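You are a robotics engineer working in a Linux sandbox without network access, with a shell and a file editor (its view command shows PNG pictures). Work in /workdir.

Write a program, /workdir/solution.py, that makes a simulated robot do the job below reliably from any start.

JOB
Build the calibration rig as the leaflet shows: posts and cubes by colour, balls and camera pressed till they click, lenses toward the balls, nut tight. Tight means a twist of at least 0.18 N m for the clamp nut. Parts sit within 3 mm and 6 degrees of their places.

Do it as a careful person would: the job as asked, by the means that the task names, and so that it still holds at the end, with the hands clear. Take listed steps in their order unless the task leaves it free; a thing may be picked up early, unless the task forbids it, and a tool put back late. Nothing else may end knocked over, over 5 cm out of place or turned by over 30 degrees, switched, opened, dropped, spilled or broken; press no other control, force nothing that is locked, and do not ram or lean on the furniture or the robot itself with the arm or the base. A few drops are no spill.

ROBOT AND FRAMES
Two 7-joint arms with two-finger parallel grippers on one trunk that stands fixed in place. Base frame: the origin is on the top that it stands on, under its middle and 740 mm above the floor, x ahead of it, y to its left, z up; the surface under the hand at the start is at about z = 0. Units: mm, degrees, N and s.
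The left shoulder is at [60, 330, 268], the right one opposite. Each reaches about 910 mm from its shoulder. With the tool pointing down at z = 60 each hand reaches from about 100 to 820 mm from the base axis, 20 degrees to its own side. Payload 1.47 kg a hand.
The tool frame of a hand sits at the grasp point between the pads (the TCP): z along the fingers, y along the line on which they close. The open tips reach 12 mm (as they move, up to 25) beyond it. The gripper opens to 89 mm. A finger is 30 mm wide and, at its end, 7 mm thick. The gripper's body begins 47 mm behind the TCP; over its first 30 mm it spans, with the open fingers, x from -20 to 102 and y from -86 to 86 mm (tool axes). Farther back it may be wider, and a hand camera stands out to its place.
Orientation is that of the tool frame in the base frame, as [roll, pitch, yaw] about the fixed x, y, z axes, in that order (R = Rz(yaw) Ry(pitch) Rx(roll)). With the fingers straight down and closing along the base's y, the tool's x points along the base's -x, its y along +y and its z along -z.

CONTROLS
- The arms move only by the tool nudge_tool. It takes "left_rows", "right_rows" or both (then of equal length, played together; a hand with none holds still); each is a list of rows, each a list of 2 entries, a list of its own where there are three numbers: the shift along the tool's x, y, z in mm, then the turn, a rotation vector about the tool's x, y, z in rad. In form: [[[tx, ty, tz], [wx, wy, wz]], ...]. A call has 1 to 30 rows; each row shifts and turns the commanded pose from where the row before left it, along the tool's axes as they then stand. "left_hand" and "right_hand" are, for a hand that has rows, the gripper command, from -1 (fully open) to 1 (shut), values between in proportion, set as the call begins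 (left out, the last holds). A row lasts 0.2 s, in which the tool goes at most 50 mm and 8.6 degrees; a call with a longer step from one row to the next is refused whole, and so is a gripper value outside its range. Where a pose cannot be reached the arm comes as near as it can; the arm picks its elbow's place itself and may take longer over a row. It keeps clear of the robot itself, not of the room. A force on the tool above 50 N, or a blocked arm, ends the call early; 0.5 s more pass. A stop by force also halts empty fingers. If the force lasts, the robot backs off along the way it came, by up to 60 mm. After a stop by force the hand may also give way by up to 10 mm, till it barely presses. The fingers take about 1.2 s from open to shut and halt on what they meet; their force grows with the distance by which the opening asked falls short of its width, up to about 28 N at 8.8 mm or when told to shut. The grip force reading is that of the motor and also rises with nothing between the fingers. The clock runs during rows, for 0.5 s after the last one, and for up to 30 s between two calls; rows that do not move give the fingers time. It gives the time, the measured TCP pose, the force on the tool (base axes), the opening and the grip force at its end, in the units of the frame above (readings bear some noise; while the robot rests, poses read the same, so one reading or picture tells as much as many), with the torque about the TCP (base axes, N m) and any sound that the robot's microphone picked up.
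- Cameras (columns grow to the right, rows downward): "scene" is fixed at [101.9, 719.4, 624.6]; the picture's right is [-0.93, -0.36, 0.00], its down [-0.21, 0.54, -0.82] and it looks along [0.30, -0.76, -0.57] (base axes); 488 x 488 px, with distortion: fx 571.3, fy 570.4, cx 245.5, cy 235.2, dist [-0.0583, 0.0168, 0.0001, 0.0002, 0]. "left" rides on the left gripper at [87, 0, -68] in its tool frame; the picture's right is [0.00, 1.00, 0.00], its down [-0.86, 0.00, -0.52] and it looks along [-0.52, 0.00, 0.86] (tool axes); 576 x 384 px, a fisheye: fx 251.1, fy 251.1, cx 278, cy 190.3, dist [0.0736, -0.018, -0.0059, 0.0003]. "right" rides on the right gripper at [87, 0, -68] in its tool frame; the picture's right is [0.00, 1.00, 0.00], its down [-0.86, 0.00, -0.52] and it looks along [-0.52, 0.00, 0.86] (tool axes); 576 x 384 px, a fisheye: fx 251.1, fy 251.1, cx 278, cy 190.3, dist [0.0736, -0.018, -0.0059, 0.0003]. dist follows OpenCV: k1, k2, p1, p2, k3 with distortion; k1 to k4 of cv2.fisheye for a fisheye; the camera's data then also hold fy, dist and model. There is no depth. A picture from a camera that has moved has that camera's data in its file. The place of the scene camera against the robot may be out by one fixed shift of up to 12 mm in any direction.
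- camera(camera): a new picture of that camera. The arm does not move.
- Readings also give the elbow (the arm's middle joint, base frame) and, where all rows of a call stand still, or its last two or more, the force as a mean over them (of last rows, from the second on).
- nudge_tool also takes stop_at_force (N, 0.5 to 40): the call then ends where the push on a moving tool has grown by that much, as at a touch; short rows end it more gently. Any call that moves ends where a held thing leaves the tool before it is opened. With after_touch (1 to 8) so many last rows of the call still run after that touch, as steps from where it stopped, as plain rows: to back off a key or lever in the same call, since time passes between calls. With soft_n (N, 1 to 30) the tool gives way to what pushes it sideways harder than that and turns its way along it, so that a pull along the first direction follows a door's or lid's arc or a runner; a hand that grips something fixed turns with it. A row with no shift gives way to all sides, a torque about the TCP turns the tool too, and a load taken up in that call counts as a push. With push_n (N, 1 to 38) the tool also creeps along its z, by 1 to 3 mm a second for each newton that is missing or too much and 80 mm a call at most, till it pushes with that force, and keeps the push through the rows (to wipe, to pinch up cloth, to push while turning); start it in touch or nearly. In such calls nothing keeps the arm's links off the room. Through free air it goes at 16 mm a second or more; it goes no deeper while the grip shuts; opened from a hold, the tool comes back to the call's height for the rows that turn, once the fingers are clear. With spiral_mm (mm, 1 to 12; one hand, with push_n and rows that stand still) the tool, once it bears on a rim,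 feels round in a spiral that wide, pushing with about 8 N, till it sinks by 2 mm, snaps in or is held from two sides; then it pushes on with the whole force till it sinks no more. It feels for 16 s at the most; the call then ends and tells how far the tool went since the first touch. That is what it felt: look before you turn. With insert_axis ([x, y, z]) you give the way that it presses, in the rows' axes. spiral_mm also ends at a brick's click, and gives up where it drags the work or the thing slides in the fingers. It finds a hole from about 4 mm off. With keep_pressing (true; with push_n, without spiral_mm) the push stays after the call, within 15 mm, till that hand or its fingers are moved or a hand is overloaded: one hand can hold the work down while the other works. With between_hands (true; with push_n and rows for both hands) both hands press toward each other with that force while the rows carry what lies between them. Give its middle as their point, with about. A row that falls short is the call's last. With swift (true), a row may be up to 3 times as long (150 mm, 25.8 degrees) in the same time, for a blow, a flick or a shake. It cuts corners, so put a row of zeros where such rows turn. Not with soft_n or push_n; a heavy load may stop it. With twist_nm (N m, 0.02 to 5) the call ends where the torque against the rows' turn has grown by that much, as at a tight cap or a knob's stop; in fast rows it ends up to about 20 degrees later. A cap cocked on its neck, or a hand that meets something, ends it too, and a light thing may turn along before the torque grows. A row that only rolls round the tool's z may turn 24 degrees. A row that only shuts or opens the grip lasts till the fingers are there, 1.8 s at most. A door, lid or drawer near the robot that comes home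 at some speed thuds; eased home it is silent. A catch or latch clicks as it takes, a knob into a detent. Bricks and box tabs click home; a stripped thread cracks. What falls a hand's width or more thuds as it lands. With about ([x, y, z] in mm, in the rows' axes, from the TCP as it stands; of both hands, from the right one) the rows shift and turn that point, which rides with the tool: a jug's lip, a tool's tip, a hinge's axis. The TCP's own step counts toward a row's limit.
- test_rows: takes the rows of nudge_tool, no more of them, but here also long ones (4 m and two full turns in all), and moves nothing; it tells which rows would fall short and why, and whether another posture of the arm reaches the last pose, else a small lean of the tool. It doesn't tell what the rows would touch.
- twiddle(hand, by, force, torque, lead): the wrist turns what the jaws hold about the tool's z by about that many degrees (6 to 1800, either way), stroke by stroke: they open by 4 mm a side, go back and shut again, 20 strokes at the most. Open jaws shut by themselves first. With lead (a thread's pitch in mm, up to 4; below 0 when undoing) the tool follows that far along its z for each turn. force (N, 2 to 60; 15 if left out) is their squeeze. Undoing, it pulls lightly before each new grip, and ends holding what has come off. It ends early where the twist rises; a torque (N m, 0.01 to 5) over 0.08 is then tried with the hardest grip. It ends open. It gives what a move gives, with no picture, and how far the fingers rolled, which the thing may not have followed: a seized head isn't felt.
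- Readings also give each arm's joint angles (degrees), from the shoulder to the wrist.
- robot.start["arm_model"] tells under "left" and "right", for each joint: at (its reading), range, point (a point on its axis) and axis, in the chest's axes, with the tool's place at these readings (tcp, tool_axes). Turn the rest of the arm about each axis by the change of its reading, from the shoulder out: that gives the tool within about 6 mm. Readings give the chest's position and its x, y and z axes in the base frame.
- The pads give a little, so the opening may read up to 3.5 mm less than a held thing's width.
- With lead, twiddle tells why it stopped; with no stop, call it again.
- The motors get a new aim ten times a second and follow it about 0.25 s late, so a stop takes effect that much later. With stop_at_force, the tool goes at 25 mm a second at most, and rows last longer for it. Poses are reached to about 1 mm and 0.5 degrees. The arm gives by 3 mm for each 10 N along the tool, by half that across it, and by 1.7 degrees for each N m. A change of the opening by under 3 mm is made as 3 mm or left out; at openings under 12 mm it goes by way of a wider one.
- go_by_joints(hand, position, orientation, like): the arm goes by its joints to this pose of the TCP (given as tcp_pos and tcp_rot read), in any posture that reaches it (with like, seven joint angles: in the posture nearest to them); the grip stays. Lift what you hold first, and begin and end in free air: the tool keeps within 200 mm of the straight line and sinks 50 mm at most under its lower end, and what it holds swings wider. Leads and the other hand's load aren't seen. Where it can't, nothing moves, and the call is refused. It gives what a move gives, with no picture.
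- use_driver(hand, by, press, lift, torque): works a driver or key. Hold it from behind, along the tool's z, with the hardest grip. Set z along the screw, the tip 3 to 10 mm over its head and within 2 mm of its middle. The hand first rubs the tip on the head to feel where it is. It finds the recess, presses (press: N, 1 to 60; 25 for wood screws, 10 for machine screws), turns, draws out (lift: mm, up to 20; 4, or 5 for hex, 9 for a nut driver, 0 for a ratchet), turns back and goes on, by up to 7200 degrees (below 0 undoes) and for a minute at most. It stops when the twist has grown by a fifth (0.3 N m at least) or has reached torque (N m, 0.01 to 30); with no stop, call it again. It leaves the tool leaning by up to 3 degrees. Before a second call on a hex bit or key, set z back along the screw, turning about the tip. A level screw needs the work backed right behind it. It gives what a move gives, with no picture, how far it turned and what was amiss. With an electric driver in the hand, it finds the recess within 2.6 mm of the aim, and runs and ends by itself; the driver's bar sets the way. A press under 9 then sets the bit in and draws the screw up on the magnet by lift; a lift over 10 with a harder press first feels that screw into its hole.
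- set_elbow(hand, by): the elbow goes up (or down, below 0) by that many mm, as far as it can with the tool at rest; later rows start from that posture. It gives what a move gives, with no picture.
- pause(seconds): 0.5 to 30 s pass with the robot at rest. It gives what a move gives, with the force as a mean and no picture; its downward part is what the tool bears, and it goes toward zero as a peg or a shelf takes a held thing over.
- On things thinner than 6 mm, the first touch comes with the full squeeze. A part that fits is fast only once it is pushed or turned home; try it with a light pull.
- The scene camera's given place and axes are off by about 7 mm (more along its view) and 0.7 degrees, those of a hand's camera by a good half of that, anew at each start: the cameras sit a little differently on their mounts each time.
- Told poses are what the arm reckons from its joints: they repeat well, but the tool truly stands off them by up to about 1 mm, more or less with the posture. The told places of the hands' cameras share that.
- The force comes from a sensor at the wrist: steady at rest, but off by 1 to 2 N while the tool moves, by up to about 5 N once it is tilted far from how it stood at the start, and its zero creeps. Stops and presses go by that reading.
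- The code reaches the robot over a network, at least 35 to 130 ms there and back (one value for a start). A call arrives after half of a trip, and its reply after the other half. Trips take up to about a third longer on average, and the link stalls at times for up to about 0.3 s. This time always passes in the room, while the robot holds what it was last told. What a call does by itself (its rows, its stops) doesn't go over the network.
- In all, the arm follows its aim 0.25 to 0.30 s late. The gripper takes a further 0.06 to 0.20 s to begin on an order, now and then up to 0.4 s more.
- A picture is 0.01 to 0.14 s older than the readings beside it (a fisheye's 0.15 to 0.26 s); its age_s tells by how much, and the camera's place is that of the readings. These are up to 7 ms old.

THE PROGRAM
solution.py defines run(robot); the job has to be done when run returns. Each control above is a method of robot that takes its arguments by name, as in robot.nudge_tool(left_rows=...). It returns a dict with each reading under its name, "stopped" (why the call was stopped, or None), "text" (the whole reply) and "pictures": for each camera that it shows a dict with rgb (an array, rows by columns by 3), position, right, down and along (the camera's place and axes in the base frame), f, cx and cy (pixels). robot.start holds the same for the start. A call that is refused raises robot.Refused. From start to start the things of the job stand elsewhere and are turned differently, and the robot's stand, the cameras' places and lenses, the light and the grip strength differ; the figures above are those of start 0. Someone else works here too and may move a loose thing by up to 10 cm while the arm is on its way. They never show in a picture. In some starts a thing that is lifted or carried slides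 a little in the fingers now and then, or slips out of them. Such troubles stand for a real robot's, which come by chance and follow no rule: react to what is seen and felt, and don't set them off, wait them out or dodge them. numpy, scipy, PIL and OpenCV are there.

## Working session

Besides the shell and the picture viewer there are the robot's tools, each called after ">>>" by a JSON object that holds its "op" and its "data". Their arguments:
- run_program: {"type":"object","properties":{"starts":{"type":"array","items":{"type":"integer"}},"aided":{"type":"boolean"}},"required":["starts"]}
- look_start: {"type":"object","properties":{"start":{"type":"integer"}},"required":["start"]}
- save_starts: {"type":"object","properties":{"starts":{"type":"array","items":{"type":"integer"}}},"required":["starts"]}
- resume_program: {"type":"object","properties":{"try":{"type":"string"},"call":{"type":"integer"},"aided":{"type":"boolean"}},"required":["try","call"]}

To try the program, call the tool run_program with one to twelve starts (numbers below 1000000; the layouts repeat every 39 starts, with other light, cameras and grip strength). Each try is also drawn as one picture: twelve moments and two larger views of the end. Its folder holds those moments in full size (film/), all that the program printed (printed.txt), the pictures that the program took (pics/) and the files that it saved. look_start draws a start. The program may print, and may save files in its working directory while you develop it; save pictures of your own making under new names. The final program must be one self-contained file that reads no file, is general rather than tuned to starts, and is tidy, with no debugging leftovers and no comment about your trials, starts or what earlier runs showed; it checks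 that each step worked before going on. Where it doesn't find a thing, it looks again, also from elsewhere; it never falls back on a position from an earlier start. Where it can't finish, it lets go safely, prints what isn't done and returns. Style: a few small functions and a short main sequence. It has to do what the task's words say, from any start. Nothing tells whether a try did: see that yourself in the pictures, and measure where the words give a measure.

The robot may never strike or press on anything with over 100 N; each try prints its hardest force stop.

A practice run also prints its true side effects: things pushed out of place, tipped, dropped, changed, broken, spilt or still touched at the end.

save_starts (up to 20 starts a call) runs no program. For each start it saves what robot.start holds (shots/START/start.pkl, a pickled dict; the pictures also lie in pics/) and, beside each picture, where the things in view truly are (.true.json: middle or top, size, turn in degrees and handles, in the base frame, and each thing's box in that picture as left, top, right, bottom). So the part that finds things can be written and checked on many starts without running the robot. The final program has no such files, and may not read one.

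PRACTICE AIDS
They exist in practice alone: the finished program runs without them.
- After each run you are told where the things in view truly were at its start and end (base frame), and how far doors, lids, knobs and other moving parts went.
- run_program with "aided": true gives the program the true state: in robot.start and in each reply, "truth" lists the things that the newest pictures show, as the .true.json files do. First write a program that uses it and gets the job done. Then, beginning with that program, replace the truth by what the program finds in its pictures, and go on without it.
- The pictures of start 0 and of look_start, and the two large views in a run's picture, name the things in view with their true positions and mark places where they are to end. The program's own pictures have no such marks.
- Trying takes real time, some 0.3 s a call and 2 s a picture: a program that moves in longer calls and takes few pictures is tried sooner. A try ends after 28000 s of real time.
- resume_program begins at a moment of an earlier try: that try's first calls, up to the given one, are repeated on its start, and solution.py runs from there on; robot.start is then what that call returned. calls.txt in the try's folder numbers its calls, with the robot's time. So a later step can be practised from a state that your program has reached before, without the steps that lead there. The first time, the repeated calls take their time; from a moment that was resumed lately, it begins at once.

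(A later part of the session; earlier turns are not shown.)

```bash
cd /workdir && ls && wc -l src/*
```

```text
__pycache__
build.sh
c1.py
c2.py
cal0.pkl
dev.py
e1.py
e2.py
e3.py
e4.py
e4lib.py
e5.py
e6.py
ed.py
lg.sh
lib0.py
m1.py
meas.py
mont.py
pics
runs
shots
solution.py
src
start0
t1.py
t2.py
t3.py
t4.py
t5.py
t6.py
t7.py
t8.py
t9.py
tmp
tr.py
v.py
x1.py
  243 src/a_shapes.py
  199 src/b_vision.py
  277 src/c_plan.py
  105 src/d_robot.py
  209 src/e_bench.py
  193 src/f_job.py
   62 src/z_debug.py
 1288 total
```

```bash
cd /workdir && cat src/a_shapes.py src/b_vision.py
```

```text
"""Builds the calibration rig: mast, cubes, posts, balls, bracket, nut, camera.

Parts are found by matching their shapes to the pictures of the hand cameras. Grips are chosen
against a height map of the bench. Lengths are mm, angles degrees, poses 4 x 4 matrices.
"""
from dataclasses import dataclass, replace
from functools import cached_property, lru_cache
from itertools import product

import cv2
import numpy as np
from scipy.ndimage import map_coordinates, maximum_filter1d
from scipy.optimize import least_squares
from scipy.spatial import ConvexHull, cKDTree
from scipy.spatial.transform import Rotation


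# ---------------------------------------------------------------- geometry

UP = np.array([0.0, 0.0, 1.0])


def pose(x=0, y=0, z=0, yaw=0, pitch=0, roll=0):
    frame = np.eye(4)
    frame[:3, :3] = Rotation.from_euler("xyz", [roll, pitch, yaw], degrees=True).as_matrix()
    frame[:3, 3] = x, y, z
    return frame


def motion(steps):
    """The poses for rows of three shifts and a rotation vector."""
    steps = np.asarray(steps, float)
    frames = np.tile(np.eye(4), steps.shape[:-1] + (1, 1))
    frames[..., :3, :3] = Rotation.from_rotvec(steps[..., 3:], degrees=True).as_matrix()
    frames[..., :3, 3] = steps[..., :3]
    return frames


def carry(frames, points):
    return np.asarray(points, float) @ np.swapaxes(frames[..., :3, :3], -1, -2) + frames[..., None, :3, 3]


def dot(a, b):
    return (a * b).sum(-1)


def norm(vectors):
    return np.linalg.norm(vectors, axis=-1)


def unit(vectors):
    return vectors / (norm(vectors)[..., None] + 1e-9)


def across(vectors, axes):
    """The direction of what is left of the vectors at right angles to the axes."""
    return unit(vectors - axes * dot(vectors, axes)[..., None])


def angle(a, b):
    return np.degrees(np.arccos(np.clip(dot(unit(a), unit(b)), -1, 1)))


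def directions(count):
    height = np.linspace(-1, 1, 2 * count + 1)[1::2]
    turn, ring = 2.39996 * np.arange(count), np.sqrt(1 - height ** 2)
    return np.stack([ring * np.cos(turn), ring * np.sin(turn), height], 1)


# ---------------------------------------------------------------- shapes

HUES = dict(red=2, orange=23, yellow=42, green=131, blue=220, purple=270)
COLOURS = [*HUES, "dark", "grey", "white", "any"]
SIGHTS = cKDTree(directions(240))


@dataclass
class Solid:
    """A convex piece of one colour."""
    corners: np.ndarray
    colour: str = "any"

    def at(self, frame):
        return Solid(carry(frame, self.corners), self.colour)

    @cached_property
    def hull(self):
        return ConvexHull(self.corners)

    @cached_property
    def planes(self):
        return np.unique(self.hull.equations.round(5), axis=0)

    def hides(self, points, eye):
        rate = (eye - points) @ self.planes[:, :3].T + 1e-9
        crossing = -(points @ self.planes[:, :3].T + self.planes[:, 3] + 0.02) / rate
        return np.where(rate < 0, crossing, 0).max(1) < np.where(rate > 0, crossing, 1).min(1)

    def edge_samples(self, spacing):
        """Rows of point, direction and the normals of the faces on either side."""
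        normals = self.hull.equations[:, :3]
        for (face, k), other in np.ndenumerate(self.hull.neighbors):
            a, b = self.corners[np.delete(self.hull.simplices[face], k)]
            if face < other and normals[face] @ normals[other] < 0.99999 and norm(b - a) > 0.8:
                for t in np.linspace(0, 1, 2 * int(norm(b - a) / spacing + 1) + 1)[1::2]:
                    yield [*a + t * (b - a), *unit(b - a), *normals[face], *normals[other], -1]

    def face_samples(self, spacing):
        random = np.random.default_rng(0)
        faces = self.corners[self.hull.simplices]
        area = norm(np.cross(faces[:, 1] - faces[:, 0], faces[:, 2] - faces[:, 0]))
        for face in random.choice(len(faces), int(4 * area.sum() ** 0.5 / spacing), p=area / area.sum()):
            normal = self.hull.equations[face, :3]
            yield [*random.dirichlet([2, 2, 2]) @ faces[face], 0, 0, 0, *normal, *normal, COLOURS.index(self.colour)]


def box(x, y, z, colour="any"):
    """A block; each side is given by its two ends or by half its length."""
    return Solid(np.array(list(product(*[(-s, s) if np.isscalar(s) else s for s in (x, y, z)])), float), colour)


def rod(radius, z, colour="any", sides=20):
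    turns = np.arange(sides) * 2 * np.pi / sides
    return Solid(np.array([(radius * np.cos(t), radius * np.sin(t), end) for t in turns for end in z]), colour)


class Shape:
    """Convex pieces, with sample points on their edges and faces."""

    def __init__(self, solids, spacing=3.0, middle=None):
        self.solids = solids
        self.corners = np.vstack([solid.corners for solid in solids])
        self.middle = np.array(middle or (self.corners.min(0) + self.corners.max(0)) / 2)
        self.radius = norm(self.corners - self.middle).max()
        rows = np.array([row for s in solids for row in (*s.edge_samples(spacing), *s.face_samples(spacing))])
        self.points, self.along, self.colour = rows[:, :3], rows[:, 3:6], rows[:, 12].astype(int)
        self.normals = rows[:, 6:9], rows[:, 9:12]

    def centre(self, frames):
        return carry(frames, [self.middle])[..., 0, :]

    def moved(self, frames, steps, axes=np.eye(3)):
        """The frames after steps about the shape's middle, given in these axes."""
        shift = motion(np.concatenate([steps[..., :3] @ axes.T, steps[..., 3:] @ axes.T], -1))
        result = shift @ frames
        result[..., :3, 3] += self.centre(frames) + shift[..., :3, 3] - self.centre(result)
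        return result

    def visible(self, eye):
        """The samples that show from there; of a round surface's edges, the outline only."""
        first, second = [dot(eye - self.points, normal) > 0 for normal in self.normals]
        smooth = (dot(*self.normals) > 0.8) & (self.colour < 0)
        shown = np.flatnonzero(np.where(smooth, first ^ second, first | second))
        for solid in self.solids:
            shown = shown[~solid.hides(self.points[shown], eye)]
        return shown

    @cached_property
    def aspects(self):
        """For each line of sight, a fixed number of edge samples and of face samples."""
        shown = [self.visible(self.middle + (200 + 2 * self.radius) * sight) for sight in SIGHTS.data]
        edges, faces = [[s[(self.colour[s] < 0) == is_edge] for s in shown] for is_edge in (True, False)]
        return np.array([self.select(s, 64) for s in edges]), np.array([self.select(s, 32) for s in faces])

    def select(self, samples, count):
        """An even choice of the samples in which the rarer colours get a larger share."""
        share = np.cumsum(np.bincount(self.colour[samples] + 1)[self.colour[samples] + 1] ** -0.6)
        return samples[np.searchsorted(share, (np.arange(count) + 0.5) * share[-1] / count)]


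SOCKETS = dict(red=[(113, 40), (-25, -58)], yellow=[(-25, 58), (45, -58)], blue=[(45, 58), (113, -40)])
PEGS = dict(orange=(-90, 56), green=(-90, -56))
POST_LENGTH = dict(red=46, yellow=66, blue=86)
MAST_X, PLATE_TOP = -108, 12


def base_shape():
    solids = [box(134.6, 79.6, (0, 12), "dark"), box(15.1, 15.1, (12, 34), "grey").at(pose(MAST_X))]
    solids += [box(6, 6, (11.9, 12.3), "white").at(pose(12 * i - 8, 12 * j - 18))
               for i in range(7) for j in range(4) if (i + j) % 2 == 0]
    solids += [rod(11.2, (12, 26), colour).at(pose(*xy)) for colour in SOCKETS for xy in SOCKETS[colour]]
    for colour, xy in PEGS.items():
        solids += [s.at(pose(*xy)) for s in (box(14.2, 14.2, (11.9, 12.6), colour), box(5, 5, (12, 26), colour))]
    return Shape(solids, 5.0)


def leaflet_shape():
    """The lowest strip of the leaning sheet, with its two pictures."""
    marks = [box(210, (0, 93), (-0.5, 0), "white"), box((42, 158), (11, 79), (0, 0.3), "dark"),
             box((-200, 0), (7.5, 94), (-0.1, 0.1), "white"), box((0, 200), (7.5, 94), (-0.1, 0.1), "white")]
    return Shape([solid.at(pose(z=5, yaw=-90, roll=60)) for solid in marks], 8.0)


def mast_shape():
    stripes = [box((9.9, 10.2), 3, (2, 108), "grey").at(pose(yaw=yaw)) for yaw in range(0, 360, 90)]
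    return Shape([box(10, 10, (0, 110), "grey"), rod(3, (110, 126), "grey", 12), *stripes])


def post_shape(colour):
    length = POST_LENGTH[colour]
    return Shape([rod(6, (0, length), colour), rod(3, (length, length + 6), sides=12)])


def ball_shape():
    return Shape([Solid(12.1 * directions(200) + 20 * UP, "white"), rod(7, (0, 12), "dark", 14)], middle=(0, 0, 20))


def cube_shape(colour):
    tag = [box(12.2, 12.2, (16.9, 17.1), "dark"), box(7.5, 7.5, (17, 17.2), "white"), box(2.8, 2.8, (17, 17.3), "dark")]
    faces = [pose(z=17)] + [pose(z=17, yaw=yaw, pitch=90) for yaw in range(0, 360, 90)]
    return Shape([box(17, 17, (0, 34), colour), box(5.3, 5.3, (-0.1, 0.1)), *[s.at(f) for f in faces for s in tag]])


def bracket_shape():
    return Shape([box((-16, 58), 28, (8, 14), "purple"), box(13.5, 13.5, (0, 8), "purple"), rod(3.5, (13.9, 14.1), "dark"),
                  box((24.5, 55.5), 26.5, (14, 18), "purple"), box((27.5, 52.5), 23.5, (17.9, 18.1), "purple")])


def nut_shape():
    return Shape([rod(14.5, (0, 17), "dark", 8), rod(3, (16.9, 17.1), "dark", 12), rod(6, (-0.1, 0.1), "yellow")])


def camera_shape():
    lenses = [rod(5.5, (12, 16), "dark").at(pose(0, y, 17, pitch=90)) for y in (-11, 11)]
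    return Shape([box(12, 23, (0, 30), "white"), box((11.9, 12.3), 20, (8, 26), "dark"), *lenses], middle=(0, 0, 15))


def tip_reach(width):
    """How far the finger tips stand out beyond the TCP at this opening."""
    return np.sqrt(55 ** 2 - (width / 2 - 9) ** 2) - 30


def fingers(width):
    inner, tip = width / 2, tip_reach(width)
    link = Solid(np.vstack([box(9, (inner + 5, inner + 26), (tip - 60, tip - 40)).corners,
                            box(9, (10, 52 + 0.85 * inner), (-80, tip - 69)).corners]))
    finger = [box(15, (inner, inner + 7), (tip - 12, tip)), box(15, (inner, inner + 13), (tip - 62, tip - 12)), link]
    return [solid.at(pose(yaw=yaw)) for yaw in (0, 180) for solid in finger]


LENS = pose(87, 0, -68, yaw=90, roll=-31.2)
HAND = [box((-20, 28), 52, (-100, -47)), box(38, 52, (-146, -100)), box((-57, -33), 16, (-119, -79)),
        box((73, 108), 14, (-98, -61)), box((38, 85), 14, (-125, -88)), rod(46, (-290, -146), sides=12)]


# ---------------------------------------------------------------- vision

BINS = 8
ON_TABLE = np.array([1, 1, 0, 0, 0, 1.0])


def ramp(values, zero, one):
    return np.clip((values - zero) / (one - zero), 0, 1)


def spread(image, radius):
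    return cv2.dilate(image, cv2.getStructuringElement(cv2.MORPH_ELLIPSE, (2 * radius + 1,) * 2))


class Camera:
    """What a hand camera makes of the bench's grey, and how it sits off its told place."""

    def __init__(self, picture):
        self.grey = np.median(picture["rgb"][:150, 90:480].reshape(-1, 3), 0).astype(np.float32)
        self.mount = np.eye(4)


class View:
    """One picture of a hand camera."""

    def __init__(self, picture, camera, opening):
        self.picture, self.camera, self.maps = picture, camera, {}
        self.told = np.eye(4)
        self.told[:3] = np.transpose([picture[key] for key in ("right", "down", "along", "position")])
        self.rgb = cv2.GaussianBlur(picture["rgb"] / camera.grey, (0, 0), 0.8)
        self.open = np.zeros(self.rgb.shape[:2], np.uint8)
        cv2.circle(self.open[2:335, 2:-2], (int(picture["cx"]), int(picture["cy"])), 275, 1, -1)
        self.fingers = [solid.at(self.told @ np.linalg.inv(LENS)) for solid in fingers(opening)]
        for solid in self.fingers:
            self.cover(solid.corners)

    def eye(self):
        return (self.told @ self.camera.mount)[:3, 3]

    def project(self, points, change=np.eye(4)):
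        frame, lens = self.told @ self.camera.mount @ change, self.picture
        x, y, z = np.moveaxis((points - frame[:3, 3]) @ frame[:3, :3], -1, 0).astype(np.float32)
        aside = np.hypot(x, y) + 1e-6
        tilt = np.minimum(np.arctan2(aside, z), 1.5)
        scale = tilt * np.polyval(np.float32([*lens["dist"][::-1], 1]), tilt * tilt) / aside
        return np.stack([lens["cx"] + lens["f"] * scale * x, lens["cy"] + lens["fy"] * scale * y], -1)

    def cells(self, pixels):
        rows, columns = self.open.shape
        return (np.clip(pixels[..., 1] + 0.5, 0, rows - 1).astype(int),
                np.clip(pixels[..., 0] + 0.5, 0, columns - 1).astype(int))

    def shows(self, points):
        return self.open[self.cells(self.project(points))] > 0

    def cover(self, points):
        """Leaves the part of the picture that these points span out of all searches."""
        cv2.fillConvexPoly(self.open, cv2.convexHull(self.project(points).astype(np.int32)), 0)
        self.maps.clear()

    @cached_property
    def tone(self):
        return np.log(self.rgb + 0.3)

    @cached_property
    def features(self):
        """Picture layers: edges by their direction, then one for each colour."""
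        dx, dy = [cv2.Sobel(self.tone, -1, *order, scale=1 / 8) for order in ((1, 0), (0, 1))]
        strength = np.sqrt((dx * dx + dy * dy).mean(2))
        slope = np.arctan2(2 * dot(dx, dy), dot(dx, dx) - dot(dy, dy)) / 2
        crest = cv2.Canny(*[(1e4 * strength * f(slope)).astype(np.int16) for f in (np.cos, np.sin)], 1, 1, L2gradient=True)
        grain = np.median(strength[self.open > 0])
        edge = (crest > 0) * ramp(strength, 1.5 * grain, 3 * grain + 0.008)
        layers = [edge * ramp(np.cos(2 * slope - 2 * np.pi * k / BINS), 0.45, 0.85) for k in range(BINS)]
        hue, depth, value = cv2.split(cv2.cvtColor(self.rgb, cv2.COLOR_RGB2HSV))
        plain = ramp(depth * value / (value + 0.1), 0.28, 0.15)
        layers += [(1 - plain) * ramp(abs((hue - own + 180) % 360 - 180), 13 + own / 20, 7) for own in HUES.values()]
        layers += [ramp(value, 0.8, 0.55), plain, plain * ramp(value, 0.4, 1.0), plain * 0 + 1]
        return (np.stack(layers) * 255).astype(np.uint8)

    def evidence(self, slack):
        """What a sample earns at each pixel if it may be that many pixels off; edges in clutter earn less."""
        if slack not in self.maps:
            near = np.stack([spread(layer, slack) for layer in self.features]) / np.float32(2.55)
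            near[:BINS] -= [cv2.blur(layer, (10 * slack + 31,) * 2) * 0.8 + 12 for layer in near[:BINS]]
            near[BINS:] -= np.array([60] * len(HUES) + [85, 100, 100, 100])[:, None, None]
            self.maps[slack] = (near * self.open).astype(np.int8)
        return self.maps[slack]


def view_score(shape, frames, view, slack):
    """How well the picture agrees with the shape at each frame, and how much of the shape it shows."""
    sight = view.eye() - shape.centre(frames)
    aspect = SIGHTS.query(unit(np.einsum("nij,ni->nj", frames[:, :3, :3], sight)))[1]
    edges, faces = [samples[aspect] for samples in shape.aspects]
    pixels = slack * view.picture["f"] / np.median(norm(sight))
    evidence = view.evidence(int(2 ** np.clip(np.round(np.log2(pixels)), 0, 3)))
    start = view.project(carry(frames, shape.points[edges]))
    along = view.project(carry(frames, shape.points[edges] + shape.along[edges])) - start
    slope = np.round(np.arctan2(along[..., 0], -along[..., 1]) * BINS / np.pi).astype(int) % BINS
    patches = view.cells(view.project(carry(frames, shape.points[faces])))
    earned = evidence[(slope, *view.cells(start))].mean(1) + evidence[(BINS + shape.colour[faces], *patches)].mean(1)
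    return earned / 100, view.open[view.cells(start)].mean(1)


def score(shape, frames, views, slack=0.7):
    """How well the views agree with the shape at each frame; the nearest count most."""
    centres = shape.centre(frames)
    nearness = np.array([(view.shows(centres) + 0.1) / norm(centres - view.eye()) ** 4 for view in views])
    earned, shown = np.zeros((2, len(frames)))
    for view, weight in zip(views, nearness / nearness.max(0)):
        for batch in filter(len, np.array_split(np.flatnonzero(weight > 0.3), len(frames) // 5000 + 1)):
            gain, share = view_score(shape, frames[batch], view, slack)
            earned[batch] += weight[batch] * gain
            shown[batch] += weight[batch] * share
    return earned / np.maximum(shown + 0.2, 0.8)


def leaders(shape, frames, scores, count, apart):
    """The best frames that differ from one another."""
    order = np.argsort(-scores)[:60 * count]
    marks = carry(frames[order], shape.middle + shape.radius * np.eye(3) / 2).reshape(len(order), -1)
    chosen = []
    while len(order) and len(chosen) < count:
        chosen.append(order[0])
        other = norm(marks - marks[0]) > 2 * apart
        order, marks = order[other], marks[other]
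    return frames[chosen]


def search(shape, frames, views, slack, freedom=ON_TABLE, axes=np.eye(3), count=16):
    """Narrows frames that are up to slack off down to the best few, best first."""
    random = np.random.default_rng(0)
    stride = freedom * np.repeat([1, 70 / min(shape.radius, 100)], 3)
    frames = leaders(shape, frames, score(shape, frames, views, slack), count, 2 * slack)
    while slack > 0.7:
        steps = random.uniform(-1, 1, (len(frames) * 40, 6)) * stride * slack
        steps[::40] = 0
        trials = shape.moved(np.repeat(frames, 40, 0), steps, axes)
        slack *= 0.6
        scores = score(shape, trials, views, slack).reshape(-1, 40)
        frames = trials[40 * np.arange(len(frames)) + scores.argmax(1)][np.argsort(-scores.max(1))]
    return frames


def edge_marks(shape, frame, view, reach):
    """The shape's edge points, with their normals in the picture and where along these an edge lies."""
    shown = shape.visible(carry(np.linalg.inv(frame), [view.eye()])[0])
    shown = shown[shape.colour[shown] < 0]
    for solid in view.fingers:
        shown = shown[~solid.hides(carry(frame, shape.points[shown]), view.eye())]
    start = view.project(carry(frame, shape.points[shown]))
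    normal = unit(view.project(carry(frame, shape.points[shown] + shape.along[shown])) - start)[:, ::-1] * (1, -1)
    offsets = np.arange(-reach - 0.75, reach + 1, 0.5)
    line = start[:, None] + normal[:, None] * offsets[:, None].astype(np.float32)
    profile = np.stack([map_coordinates(layer, line.T[::-1], order=1, cval=np.nan).T for layer in cv2.split(view.rgb)], -1)
    rise = np.nan_to_num(norm(np.diff(profile, axis=1)) / (profile.mean((1, 2))[:, None] + 0.3))
    rise = (rise + np.roll(rise, 1, 1) + np.roll(rise, -1, 1)) / 3
    before, here, after, middles = rise[:, :-2], rise[:, 1:-1], rise[:, 2:], offsets[1:-2] + 0.25
    merit = (here > before) * (here >= after) * np.sqrt(ramp(here, 0.01, 0.15)) * np.exp(-(middles / reach) ** 2)
    best = np.arange(len(shown)), merit.argmax(1)
    offset = middles[best[1]] + 0.25 * (before - after)[best] / np.minimum((before + after - 2 * here)[best], -1e-6)
    weight = ramp(merit[best], 0, 0.5)
    return shape.points[shown], normal, dot(start, normal) + np.clip(offset, -reach, reach), weight


def fit(shape, frame, views, leeway, axes=np.eye(3), reach=3):
    """Moves the frame, within about the leeway, till the shape's edges lie on those seen."""
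    def misses(trial):
        moved = shape.moved(frame, trial * leeway, axes)
        return np.concatenate([dot(view.project(carry(moved, points)), normal) - edge
                               for view, (points, normal, edge, _) in zip(views, marks)])

    values = np.zeros(6)
    for span in (reach, reach, 2, 2):
        marks = [edge_marks(shape, shape.moved(frame, values * leeway, axes), view, span) for view in views]
        miss, step = misses(values), np.zeros(6)
        slopes = np.stack([(misses(values + nudge) - miss) / 0.1 for nudge in 0.1 * np.eye(6)], 1)
        for _ in range(5):
            weight = np.concatenate([mark[3] for mark in marks]) / (1 + ((miss + slopes @ step) * 2 / span) ** 2) ** 2
            step = -np.linalg.solve((slopes.T * weight) @ slopes + np.eye(6), (slopes.T * weight) @ miss + values)
        values = values + step
    return shape.moved(frame, values * leeway, axes)


def fit_mount(shape, frames, views):
    """The camera's mount and the one frame that explain where the shape appears in each view."""
    points = [shape.corners[view.shows(carry(frame, shape.corners))] for frame, view in zip(frames, views)]

    def misses(values):
        common, change = frames[0] @ motion(values[6:]), motion(values[:6])
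        pixels = [(view.project(carry(common, shown), change) - view.project(carry(frame, shown))).ravel()
                  for frame, view, shown in zip(frames, views, points)]
        return np.concatenate([*pixels, values[:6] * np.repeat([0.5, 5], 3), common[2, [0, 1, 3]] * (3000, 3000, 10)])

    values = least_squares(lambda x: misses(x - 10), np.full(12, 10.0), diff_step=1e-3).x - 10
    return views[0].camera.mount @ motion(values[:6]), frames[0] @ motion(values[6:])
```

```bash
cd /workdir && cat src/c_plan.py src/d_robot.py
```

```text
# ---------------------------------------------------------------- parts and grips

DOWN = pose(pitch=180)
PLAY = 16
# Where on the pads a part may sit: off their middle, back from their tips, and what that costs.
PAD_SPOTS = [(0, 20, 0), (0, 13, 0.2), (0, 9, 0.5), (0, 6, 1), (0, 4, 3),
             (8, 7, 1), (-8, 7, 1), (11.5, 3.5, 4), (-11.5, 3.5, 4)]


@dataclass(eq=False)
class Kind:
    """A sort of part: its seats on the base, how deep it goes in, and how it lies and is held."""
    name: str
    shape: Shape
    seats: list
    depth: float
    symmetry: int
    hold: tuple
    jaws: tuple = ((0, 0),)
    rests: tuple = ((0, 0),)
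    falls: tuple = ((90, 0),)
    finish: str = ""

    @cached_property
    def turns(self):
        return np.array([pose(yaw=360 * k / self.symmetry) for k in range(self.symmetry)])

    def stances(self, rests, step=20):
        """The part at rest on z = 0 with its middle over the origin, by pitch and roll, at all yaws."""
        frames = np.array([pose(yaw=yaw, pitch=pitch, roll=roll) for pitch, roll in rests
                           for yaw in np.arange(0, 360 if pitch % 180 else 360 / self.symmetry, step)])
        frames[:, :2, 3] = -self.shape.centre(frames)[:, :2]
        frames[:, 2, 3] = -carry(frames, self.shape.corners)[..., 2].min(1)
        return frames

    @cached_property
    def grips(self):
        """Tool poses in the part's frame, with the width held and a cost for each."""
        grips = []
        for yaw, roll in self.jaws:
            jaw = pose(*self.hold, yaw=yaw, roll=roll)
            span = carry(np.linalg.inv(jaw), self.shape.corners)[:, 1]
            width = np.ptp(span).round(1)
            grips += [(jaw @ pose(pitch=pitch) @ pose(-aside, span.max() - width / 2, back - tip_reach(width)), width, cost)
                      for pitch in range(0, 360, 10) for aside, back, cost in PAD_SPOTS]
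        return [np.array(column) for column in zip(*grips)]


ROUND = 24
MAST = Kind("mast", mast_shape(), [pose(MAST_X, 0, PLATE_TOP)], 22, 4, (0, 0, 92))
CUBES = [Kind(f"{colour} cube", cube_shape(colour), [pose(*xy, PLATE_TOP)], 14, 4, (0, 0, 21), falls=((90, 0), (180, 0)))
         for colour, xy in PEGS.items()]
POSTS = [Kind(f"{colour} post", post_shape(colour), [pose(*xy, PLATE_TOP) for xy in SOCKETS[colour]], 14, ROUND,
              (0, 0, POST_LENGTH[colour] - 12)) for colour in ("blue", "yellow", "red")]
BALL = Kind("ball", ball_shape(), [pose(*xy, PLATE_TOP + POST_LENGTH[c]) for c in SOCKETS for xy in SOCKETS[c]], 6, ROUND,
            (0, 0, 20), jaws=[(0, roll) for roll in (0, 40, -40, 75, -75)], rests=((77, 0), (0, 0), (100, 0)),
            falls=((140, 0),), finish="click")
BRACKET = Kind("bracket", bracket_shape(), [pose(MAST_X, 0, 114)], 16, 1, (8, 0, 11), jaws=((0, 0), (180, 0)),
               falls=((180, 0),))
NUT = Kind("nut", nut_shape(), [pose(MAST_X, 0, 128)], 10, 8, (0, 0, 12), jaws=((22.5, 0),), falls=((90, 0), (180, 0)),
           finish="twist")
CAMERA = Kind("camera", camera_shape(), [pose(MAST_X + 40, 0, 128)], 4, 1, (0, 0, 20),
              jaws=((0, 0), (180, 0), (0, 90), (0, -90)), falls=((90, 0), (-90, 0), (180, 0), (0, 90), (0, -90)),
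              finish="click")
ORDER = [MAST, *CUBES, *POSTS, BALL, BRACKET, NUT, CAMERA]
BASE, LEAFLET = base_shape(), leaflet_shape()
STAND = [box(22, 22, (-3, 0), "grey"), box(15, 15, (0, 18), "grey")]
MAST_IN_STAND = replace(MAST, shape=Shape(MAST.shape.solids + STAND))
TRAY = Shape([box(68, 42, (0, 7), "grey"),
              *[rod(8.2, (6.9, 7.1)).at(pose(x, y)) for x in (-52, 0, 52) for y in (-28, 28)]])


# ---------------------------------------------------------------- room to move

SHOULDER = dict(left=np.array([60.0, 330, 268]), right=np.array([60.0, -330, 268]))
OTHER = dict(left="right", right="left")
TRUNK = [rod(48, (0, 115)).at(pose(-15)), box((-130, 62), 27, (0, 115)), box((-150, 10), 22, (0, 600))]
ARM_FEET = [solid.at(pose(x, y)) for x, y, _ in SHOULDER.values() for solid in (rod(64, (0, 14)), rod(54, (0, 200)))]
RACK = [box(68, 42, (0, 17)), box(81, 8, (0, 6))]
EASEL = [box((x - 2, x + 10), 212, (0, 23 + 1.73 * x)) for x in range(0, 160, 10)]
WALL = box((165, 600), 1500, (0, 900))


class Heights:
    """The tops of all things on a grid, grown sideways and upward by a ladder of margins."""
    CORNER, CELL, SIZE = np.array([-400, -950]), 2, (700, 950)
    MARGINS = [(2, 1), (6, 2), (18, 12), (50, 50), (70, 65)]

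    def __init__(self, solids):
        tops = np.zeros(self.SIZE, np.float32)
        for solid in sorted(solids, key=lambda solid: solid.corners[:, 2].max()):
            outline = ((solid.corners[:, :2] - self.CORNER) / self.CELL)[:, ::-1].round().astype(np.int32)
            cv2.fillConvexPoly(tops, cv2.convexHull(outline), solid.corners[:, 2].max())
        self.tops = np.stack([spread(tops, side // self.CELL) + up for side, up in self.MARGINS])

    def gap(self, points, margin):
        """How far the points lie above the tops."""
        cells = np.clip((points[..., :2] - self.CORNER) / self.CELL + 0.5, 0, np.subtract(self.SIZE, 1)).astype(int)
        return points[..., 2] - self.tops[margin, cells[..., 0], cells[..., 1]]


def shell(solids, spacing):
    """Points all over the solids' surfaces."""
    points = []
    for solid in solids:
        ends = zip(solid.corners.min(0), solid.corners.max(0))
        grid = np.array(list(product(*[np.linspace(low, high, int((high - low) / spacing) + 2) for low, high in ends])))
        outside = (grid @ solid.planes[:, :3].T + solid.planes[:, 3]).max(1)
        points += [solid.corners, grid[(outside < 0.1) & (outside > -0.6 * spacing)]]
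    return np.unique(np.vstack(points).round(2), axis=0)


@lru_cache
def hand_points(width, play=PLAY):
    """Points on a hand that closes to this width, with the margin that each has to keep."""
    wide = min(width + play, 89)
    tips = shell(fingers(width) + fingers(wide), 12)
    points = np.vstack([tips, shell(HAND, 19)])
    return points, (points[:, 2] < -20).astype(int)


def arm_shape(hand, places, pointing):
    """Wrist point, forearm direction and the side the hand is offset to, with the elbow up."""
    side = across((places - SHOULDER[hand]) * (1, 1, 0), pointing)
    for _ in range(5):
        wrist = places - 247 * pointing - 76 * side
        line = wrist - SHOULDER[hand]
        dip = np.arccos(np.clip((norm(line) ** 2 + 351.2 ** 2 - 297.7 ** 2) / (702.4 * norm(line)), -1, 1)) + 0.22
        forearm = unit(line) * np.cos(dip)[:, None] - across(UP, unit(line)) * np.sin(dip)[:, None]
        side = across(forearm, pointing)
    return wrist, forearm, side


def arm_cost(hand, tools, heights):
    """How awkward the tool poses are for this arm; infinite where it can't or mustn't go."""
    places, pointing = tools[:, :3, 3], tools[:, :3, 2]
    wrist, forearm, side = arm_shape(hand, places, pointing)
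    line = wrist - SHOULDER[hand]
    bend, roll = angle(forearm, pointing), angle(side, tools[:, :3, 0])
    twist = angle(np.cross(forearm, pointing), np.cross(UP, line))
    limb = np.stack([places, places - 120 * pointing, wrist + 76 * side, wrist, wrist - 100 * forearm, wrist - 200 * forearm])
    apart = norm((limb - SHOULDER[OTHER[hand]])[..., :2]).min(0)
    strain = np.stack([ramp(norm(line[:, :2]), 230, 150), ramp(norm(line), 520, 615), ramp(bend, 30, 12), ramp(bend, 120, 150),
                       ramp(twist, 60, 100), ramp(roll, 60, 160), ramp(apart, 280, 200),
                       ramp(heights.gap(limb[2:], 3).min(0), 30, 0)])
    return np.where(strain.max(0) < 1, (strain ** 2).sum(0), np.inf)


def tool_cost(tools, widths, heights, hands):
    """For each hand, what it costs to put the tool at these poses; infinite where it would touch."""
    tilt, slant = angle(tools[:, :3, 2], -UP), abs(90 - angle(tools[:, :3, 1], UP))
    cost = np.full((len(hands), len(tools)), np.inf)
    for width in np.unique(widths):
        tips = carry(tools, fingers(width)[0].corners * (1, 0, 1))
        fair = np.flatnonzero((widths == width) & (tilt < 62) & (slant < 10) & (tips[..., 2].min(1) > 1))
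        cost[:, fair] = [arm_cost(hand, tools[fair], heights) for hand in hands]
        fair = fair[np.isfinite(cost[:, fair]).any(0)]
        points, margins = hand_points(width)
        for batch in np.array_split(fair, len(fair) // 1000 + 1):
            placed = carry(tools[batch], points)
            touch, near = [heights.gap(placed, margins + more).min(1) < 0 for more in (0, 1)]
            walled = heights.gap(placed, 2).min(1) < -300
            cost[:, batch] += np.where(touch | walled, np.inf, 0.6 * near)
    return cost + (tilt / 40) ** 2 + tilt / 60 + slant / 4


def grip_cost(kind, frames, heights, hands, grips):
    """The cost of holding the part at these frames, by frame, hand, turn of the part and grip."""
    tools = (frames[:, None] @ kind.turns)[:, :, None] @ grips[0]
    level = (tools[..., 2, 2] < -0.4) & (abs(tools[..., 2, 1]) < 0.2)
    cost = np.full((len(hands), *level.shape), np.inf)
    cost[:, level] = tool_cost(tools[level], np.broadcast_to(grips[1], level.shape)[level], heights, hands)
    return np.swapaxes(cost, 0, 1) + grips[2] / 2


def rest_frames(kind, near, heights):
    """Ways to lay the part down at a few bare places between the arms."""
    spots = np.array(list(product(range(160, 520, 15), range(-330, 331, 15), [0])), float)
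    ring = rod(kind.shape.radius + 5, (13,)).corners
    room = sum((heights.gap(spots[:, None] + ring * (k, k, 1), 2) > 0).all(1) / 2 ** k for k in (0, 0.5, 1, 1.5, 2, 3))
    chosen = []
    for spot in spots[np.argsort(norm(spots - near) - 300 * room)]:
        bare = (heights.gap(spot + np.vstack([ring, ring * (0.4, 0.4, 1)]), 2) > 0).all()
        if bare and all(norm(spot - other) > 130 for other in chosen):
            chosen.append(spot)
    stances = kind.stances(kind.rests[:1] + kind.falls * (kind is not BALL), 45)
    return np.reshape([pose(*spot) @ stance for spot in chosen[:3] for stance in stances], (-1, 4, 4))


@dataclass
class Plan:
    """Take the part with this grip at source and carry it to target: its seat, or a place to grip it anew."""
    hand: str
    grip: np.ndarray
    width: float
    source: np.ndarray
    target: np.ndarray
    seated: bool
    cost: float


def plan_move(kind, frame, seat, heights, hands, noise):
    """The cheapest way to the seat; where no grip serves both ends, the first leg of one by way of the bench."""
    frames, grips = np.array([frame, seat]), kind.grips
    costs = grip_cost(kind, frames, heights, hands, grips)
    costs[0] += np.random.default_rng(int(100 * noise)).uniform(0, noise, costs[0].shape)
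    if kind.finish == "twist":
        costs[1][..., (grips[0][:, 2, 2] > -0.995) | (norm(grips[0][:, :2, 3]) > 3)] = np.inf
    legs = np.zeros(1)
    if not (costs.min(2).sum(0) < 7).any():
        frames = np.concatenate([frames, rest_frames(kind, frame[:3, 3], heights)])
        costs = np.concatenate([costs, grip_cost(kind, frames[2:], heights, hands, grips)])
        legs = np.array([0] + [np.inf] * (len(frames) - 2))
        for _ in range(3):
            onward = (costs[1:].min(2) + legs[:, None, None]).min(0)
            legs[1:] = (costs[2:].min(2) + onward).min((1, 2)) + 2
    total = costs[0].min(1) + costs[1:].min(2) + legs[:, None, None] + 0.3 * np.arange(len(hands))[:, None]
    end, hand, grip = np.unravel_index(total.argmin(), total.shape)
    source, target = [frames[k] @ kind.turns[costs[k, hand, :, grip].argmin()] for k in (0, end + 1)]
    return Plan(hands[hand], grips[0][grip], grips[1][grip], source, target, end == 0, total.min())


def best_target(kind, plan, frames, heights):
    """Where among these frames the held part can best be put, or None."""
    cost = grip_cost(kind, frames, heights, [plan.hand], [plan.grip[None], plan.width, 0])[:, 0, :, 0]
    if np.isfinite(cost).any():
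        frame, turn = np.unravel_index(cost.argmin(), cost.shape)
        return frames[frame] @ kind.turns[turn]


def viewpoint(target, distance, heights, hand, outline, taken):
    """A tool pose that shows the target, from another side than the views already taken."""
    aim = pose(pitch=-22)[:3, 2]
    yaws, pitches, stretches = np.array(list(product(range(0, 360, 15), (0, -20, 20), (1, 1.25, 1.6, 2.1)))).T
    tools = np.array([pose(*target, yaw=yaw, pitch=pitch) @ DOWN @ pose(*-(LENS[:3, 3] + distance * stretch * aim))
                      for yaw, pitch, stretch in zip(yaws, pitches, stretches)])
    sights = (tools @ LENS)[:, :3, 3] - target
    hidden = (heights.gap(target + sights[:, None] * np.linspace(0.1, 1, 40)[:, None], 1) < 0).any(1)
    cramped = heights.gap(carry(tools, outline), 2).min(1) < 15
    alike = sum(ramp(angle(sights, view.eye() - target), 42, 0) for view in taken)
    cost = arm_cost(hand, tools, heights) + abs(pitches) / 30
    cost += 3 * stretches + 4 * hidden + 5 * alike + np.where(cramped, np.inf, 0)
    return tools[cost.argmin()] if np.isfinite(cost).any() else None


def to_polar(hand, tool):
    """Bearing, distance and height from the shoulder, the tool's lean as seen from there, and the wrist's roll."""
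    x, y, _ = tool[:3, 3] - SHOULDER[hand]
    bearing, side = np.arctan2(y, x), arm_shape(hand, tool[None, :3, 3], tool[None, :3, 2])[2][0]
    lean = Rotation.from_rotvec(-bearing * UP).apply(tool[:3, 2])
    return np.array([bearing, np.hypot(x, y), tool[2, 3], *lean, np.arctan2(-side @ tool[:3, 1], side @ tool[:3, 0])])


def from_polar(hand, rows):
    bearing, distance, height, roll = rows[:, [0, 1, 2, 6]].T
    places = np.stack([distance * np.cos(bearing), distance * np.sin(bearing), height], 1) + SHOULDER[hand] * (1, 1, 0)
    pointing = unit(Rotation.from_rotvec(bearing[:, None] * UP).apply(rows[:, 3:6]))
    side = arm_shape(hand, places, pointing)[2]
    front = side * np.cos(roll)[:, None] + np.cross(pointing, side) * np.sin(roll)[:, None]
    tools = np.tile(np.eye(4), (len(rows), 1, 1))
    tools[:, :3] = np.stack([front, np.cross(pointing, front), pointing, places], -1)
    return tools


def route(hand, start, goal, heights, points):
    """Tool poses that go up, round the shoulder and over all things, and come down on the goal; or None."""
    first, last = to_polar(hand, start), to_polar(hand, goal)
    count = int(max(abs(last - first) * (10, 0.025, 0.025, 8, 8, 8, 6))) + 2
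    middle, sweep = np.linspace(first, last, count), min(abs(last - first)[0], 3) / 2
    middle[:, 1] = np.maximum(middle[:, 1] * np.cos(sweep) / np.cos(np.linspace(-sweep, sweep, count)), 280 * (count > 3))
    legs = [np.linspace(a, b, int(abs(b - a)[1] / 35 + 1.9)) for a, b in ((first, middle[0]), (middle[-1], last))]
    tools = from_polar(hand, np.vstack([legs[0], middle[1:-1], legs[1]]))
    lift = maximum_filter1d(np.clip(15 - heights.gap(carry(tools, points), 2).min(1), 0, None), 3)
    tools[:, 2, 3] = np.minimum(tools[:, 2, 3] + lift, 400)
    return [*tools, goal] if heights.gap(carry(tools, points), 0).min() > 0 else None


# ---------------------------------------------------------------- the arms

STILL = [[0, 0, 0], [0, 0, 0]]


class Setback(Exception):
    """A step didn't work out."""


class Dropped(Setback):
    """The held part fell."""


class Arms:
    """The robot's controls for whichever hand is at work; the other waits at its side."""

    def __init__(self, robot):
        self.robot, self.state, self.hand = robot, robot.start, "right"
        self.load, self.clicked = None, False
        self.cameras = {hand: Camera(robot.start["pictures"][hand]) for hand in SHOULDER}

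    def read(self, name):
        return self.state[f"{self.hand}_{name}"]

    def tool(self):
        return pose(*self.read("tcp_pos"), *self.read("tcp_rot")[::-1])

    def call(self, control, **arguments):
        try:
            self.state = getattr(self.robot, control)(**arguments)
        except self.robot.Refused as refusal:
            raise Setback(f"refused: {refusal}")
        self.clicked |= any(word in self.state["text"].partition("heard")[2] for word in ("snap", "click"))
        if self.load is not None and (self.read("width") < 5 or "left the tool" in (self.state["stopped"] or "")):
            self.load = None
            raise Dropped("it slipped out of the fingers")
        return self.state["stopped"]

    def nudge(self, rows, **options):
        return self.call("nudge_tool", **{f"{self.hand}_rows": rows}, **options)

    def move(self, *tools, step=45, **options):
        """Goes straight through these poses; returns why it stopped early, if it did."""
        rows = []
        for start, end in zip((self.tool(), *tools), tools):
            change = np.linalg.inv(start) @ end
            turn = Rotation.from_matrix(change[:3, :3]).as_rotvec()
            count = int(max(norm(change[:3, 3]) / step, norm(turn) / 0.145)) + 1
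            rows += [[Rotation.from_rotvec(-turn * k / count).apply(change[:3, 3] / count).tolist(), (turn / count).tolist()]
                     for k in range(count)]
        for first in range(0, len(rows), 30):
            if self.nudge(rows[first:first + 30], **options):
                return self.state["stopped"]

    def settle(self, tool):
        """Goes to a pose close by and makes sure of being there."""
        for _ in range(3):
            if norm(self.tool()[:3, 3] - tool[:3, 3]) > 0.3 or angle(self.tool()[:3, :3], tool[:3, :3]).max() > 0.5:
                self.move(tool, step=15)
        if norm(self.tool()[:3, 3] - tool[:3, 3]) > 2:
            raise Setback("the hand fell short of its pose")

    def outline(self):
        """Points on the hand and on what it holds, in the tool's frame."""
        points = hand_points(min(round(self.read("width")), 89), 0)[0]
        return points if self.load is None else np.vstack([points, self.load])

    def way_to(self, goal, heights):
        return route(self.hand, self.tool(), goal, heights, self.outline())

    def travel(self, goal, heights):
        way = self.way_to(goal, heights)
        stopped = self.move(*way) if way else "no free way"
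        if stopped or norm(self.tool()[:3, 3] - goal[:3, 3]) > 10:
            raise Setback(f"the arm didn't get there: {stopped or 'out of reach'}")

    def set_opening(self, opening):
        self.nudge([STILL], **{f"{self.hand}_hand": float(max(1 - opening / 44.5, -1))})

    def let_go(self, opening):
        self.load = None
        self.set_opening(opening)
        self.move(pose(z=45) @ self.tool(), step=15)

    def view(self):
        self.call("pause", seconds=0.5)
        picture = self.robot.camera(camera=self.hand)["pictures"][self.hand]
        return View(picture, self.cameras[self.hand], self.read("width"))

    def around(self, bearings, distance, height, roll, heights):
        """Those upright poses round the shoulder that the hand can get to; angles count toward its own side."""
        side = np.radians(np.sign(SHOULDER[self.hand][1]))
        tools = from_polar(self.hand, np.array([(side * b, distance, height, 0, 0, -1, side * roll) for b in bearings]))
        return (tool for tool in tools if self.way_to(tool, heights))

    def park(self, heights):
        for tool in self.around(range(90, -46, -15), 360, 290, 0, heights):
            return self.travel(tool, heights)

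    def use(self, hand, heights):
        if hand != self.hand:
            self.park(heights)
            self.hand = hand
```

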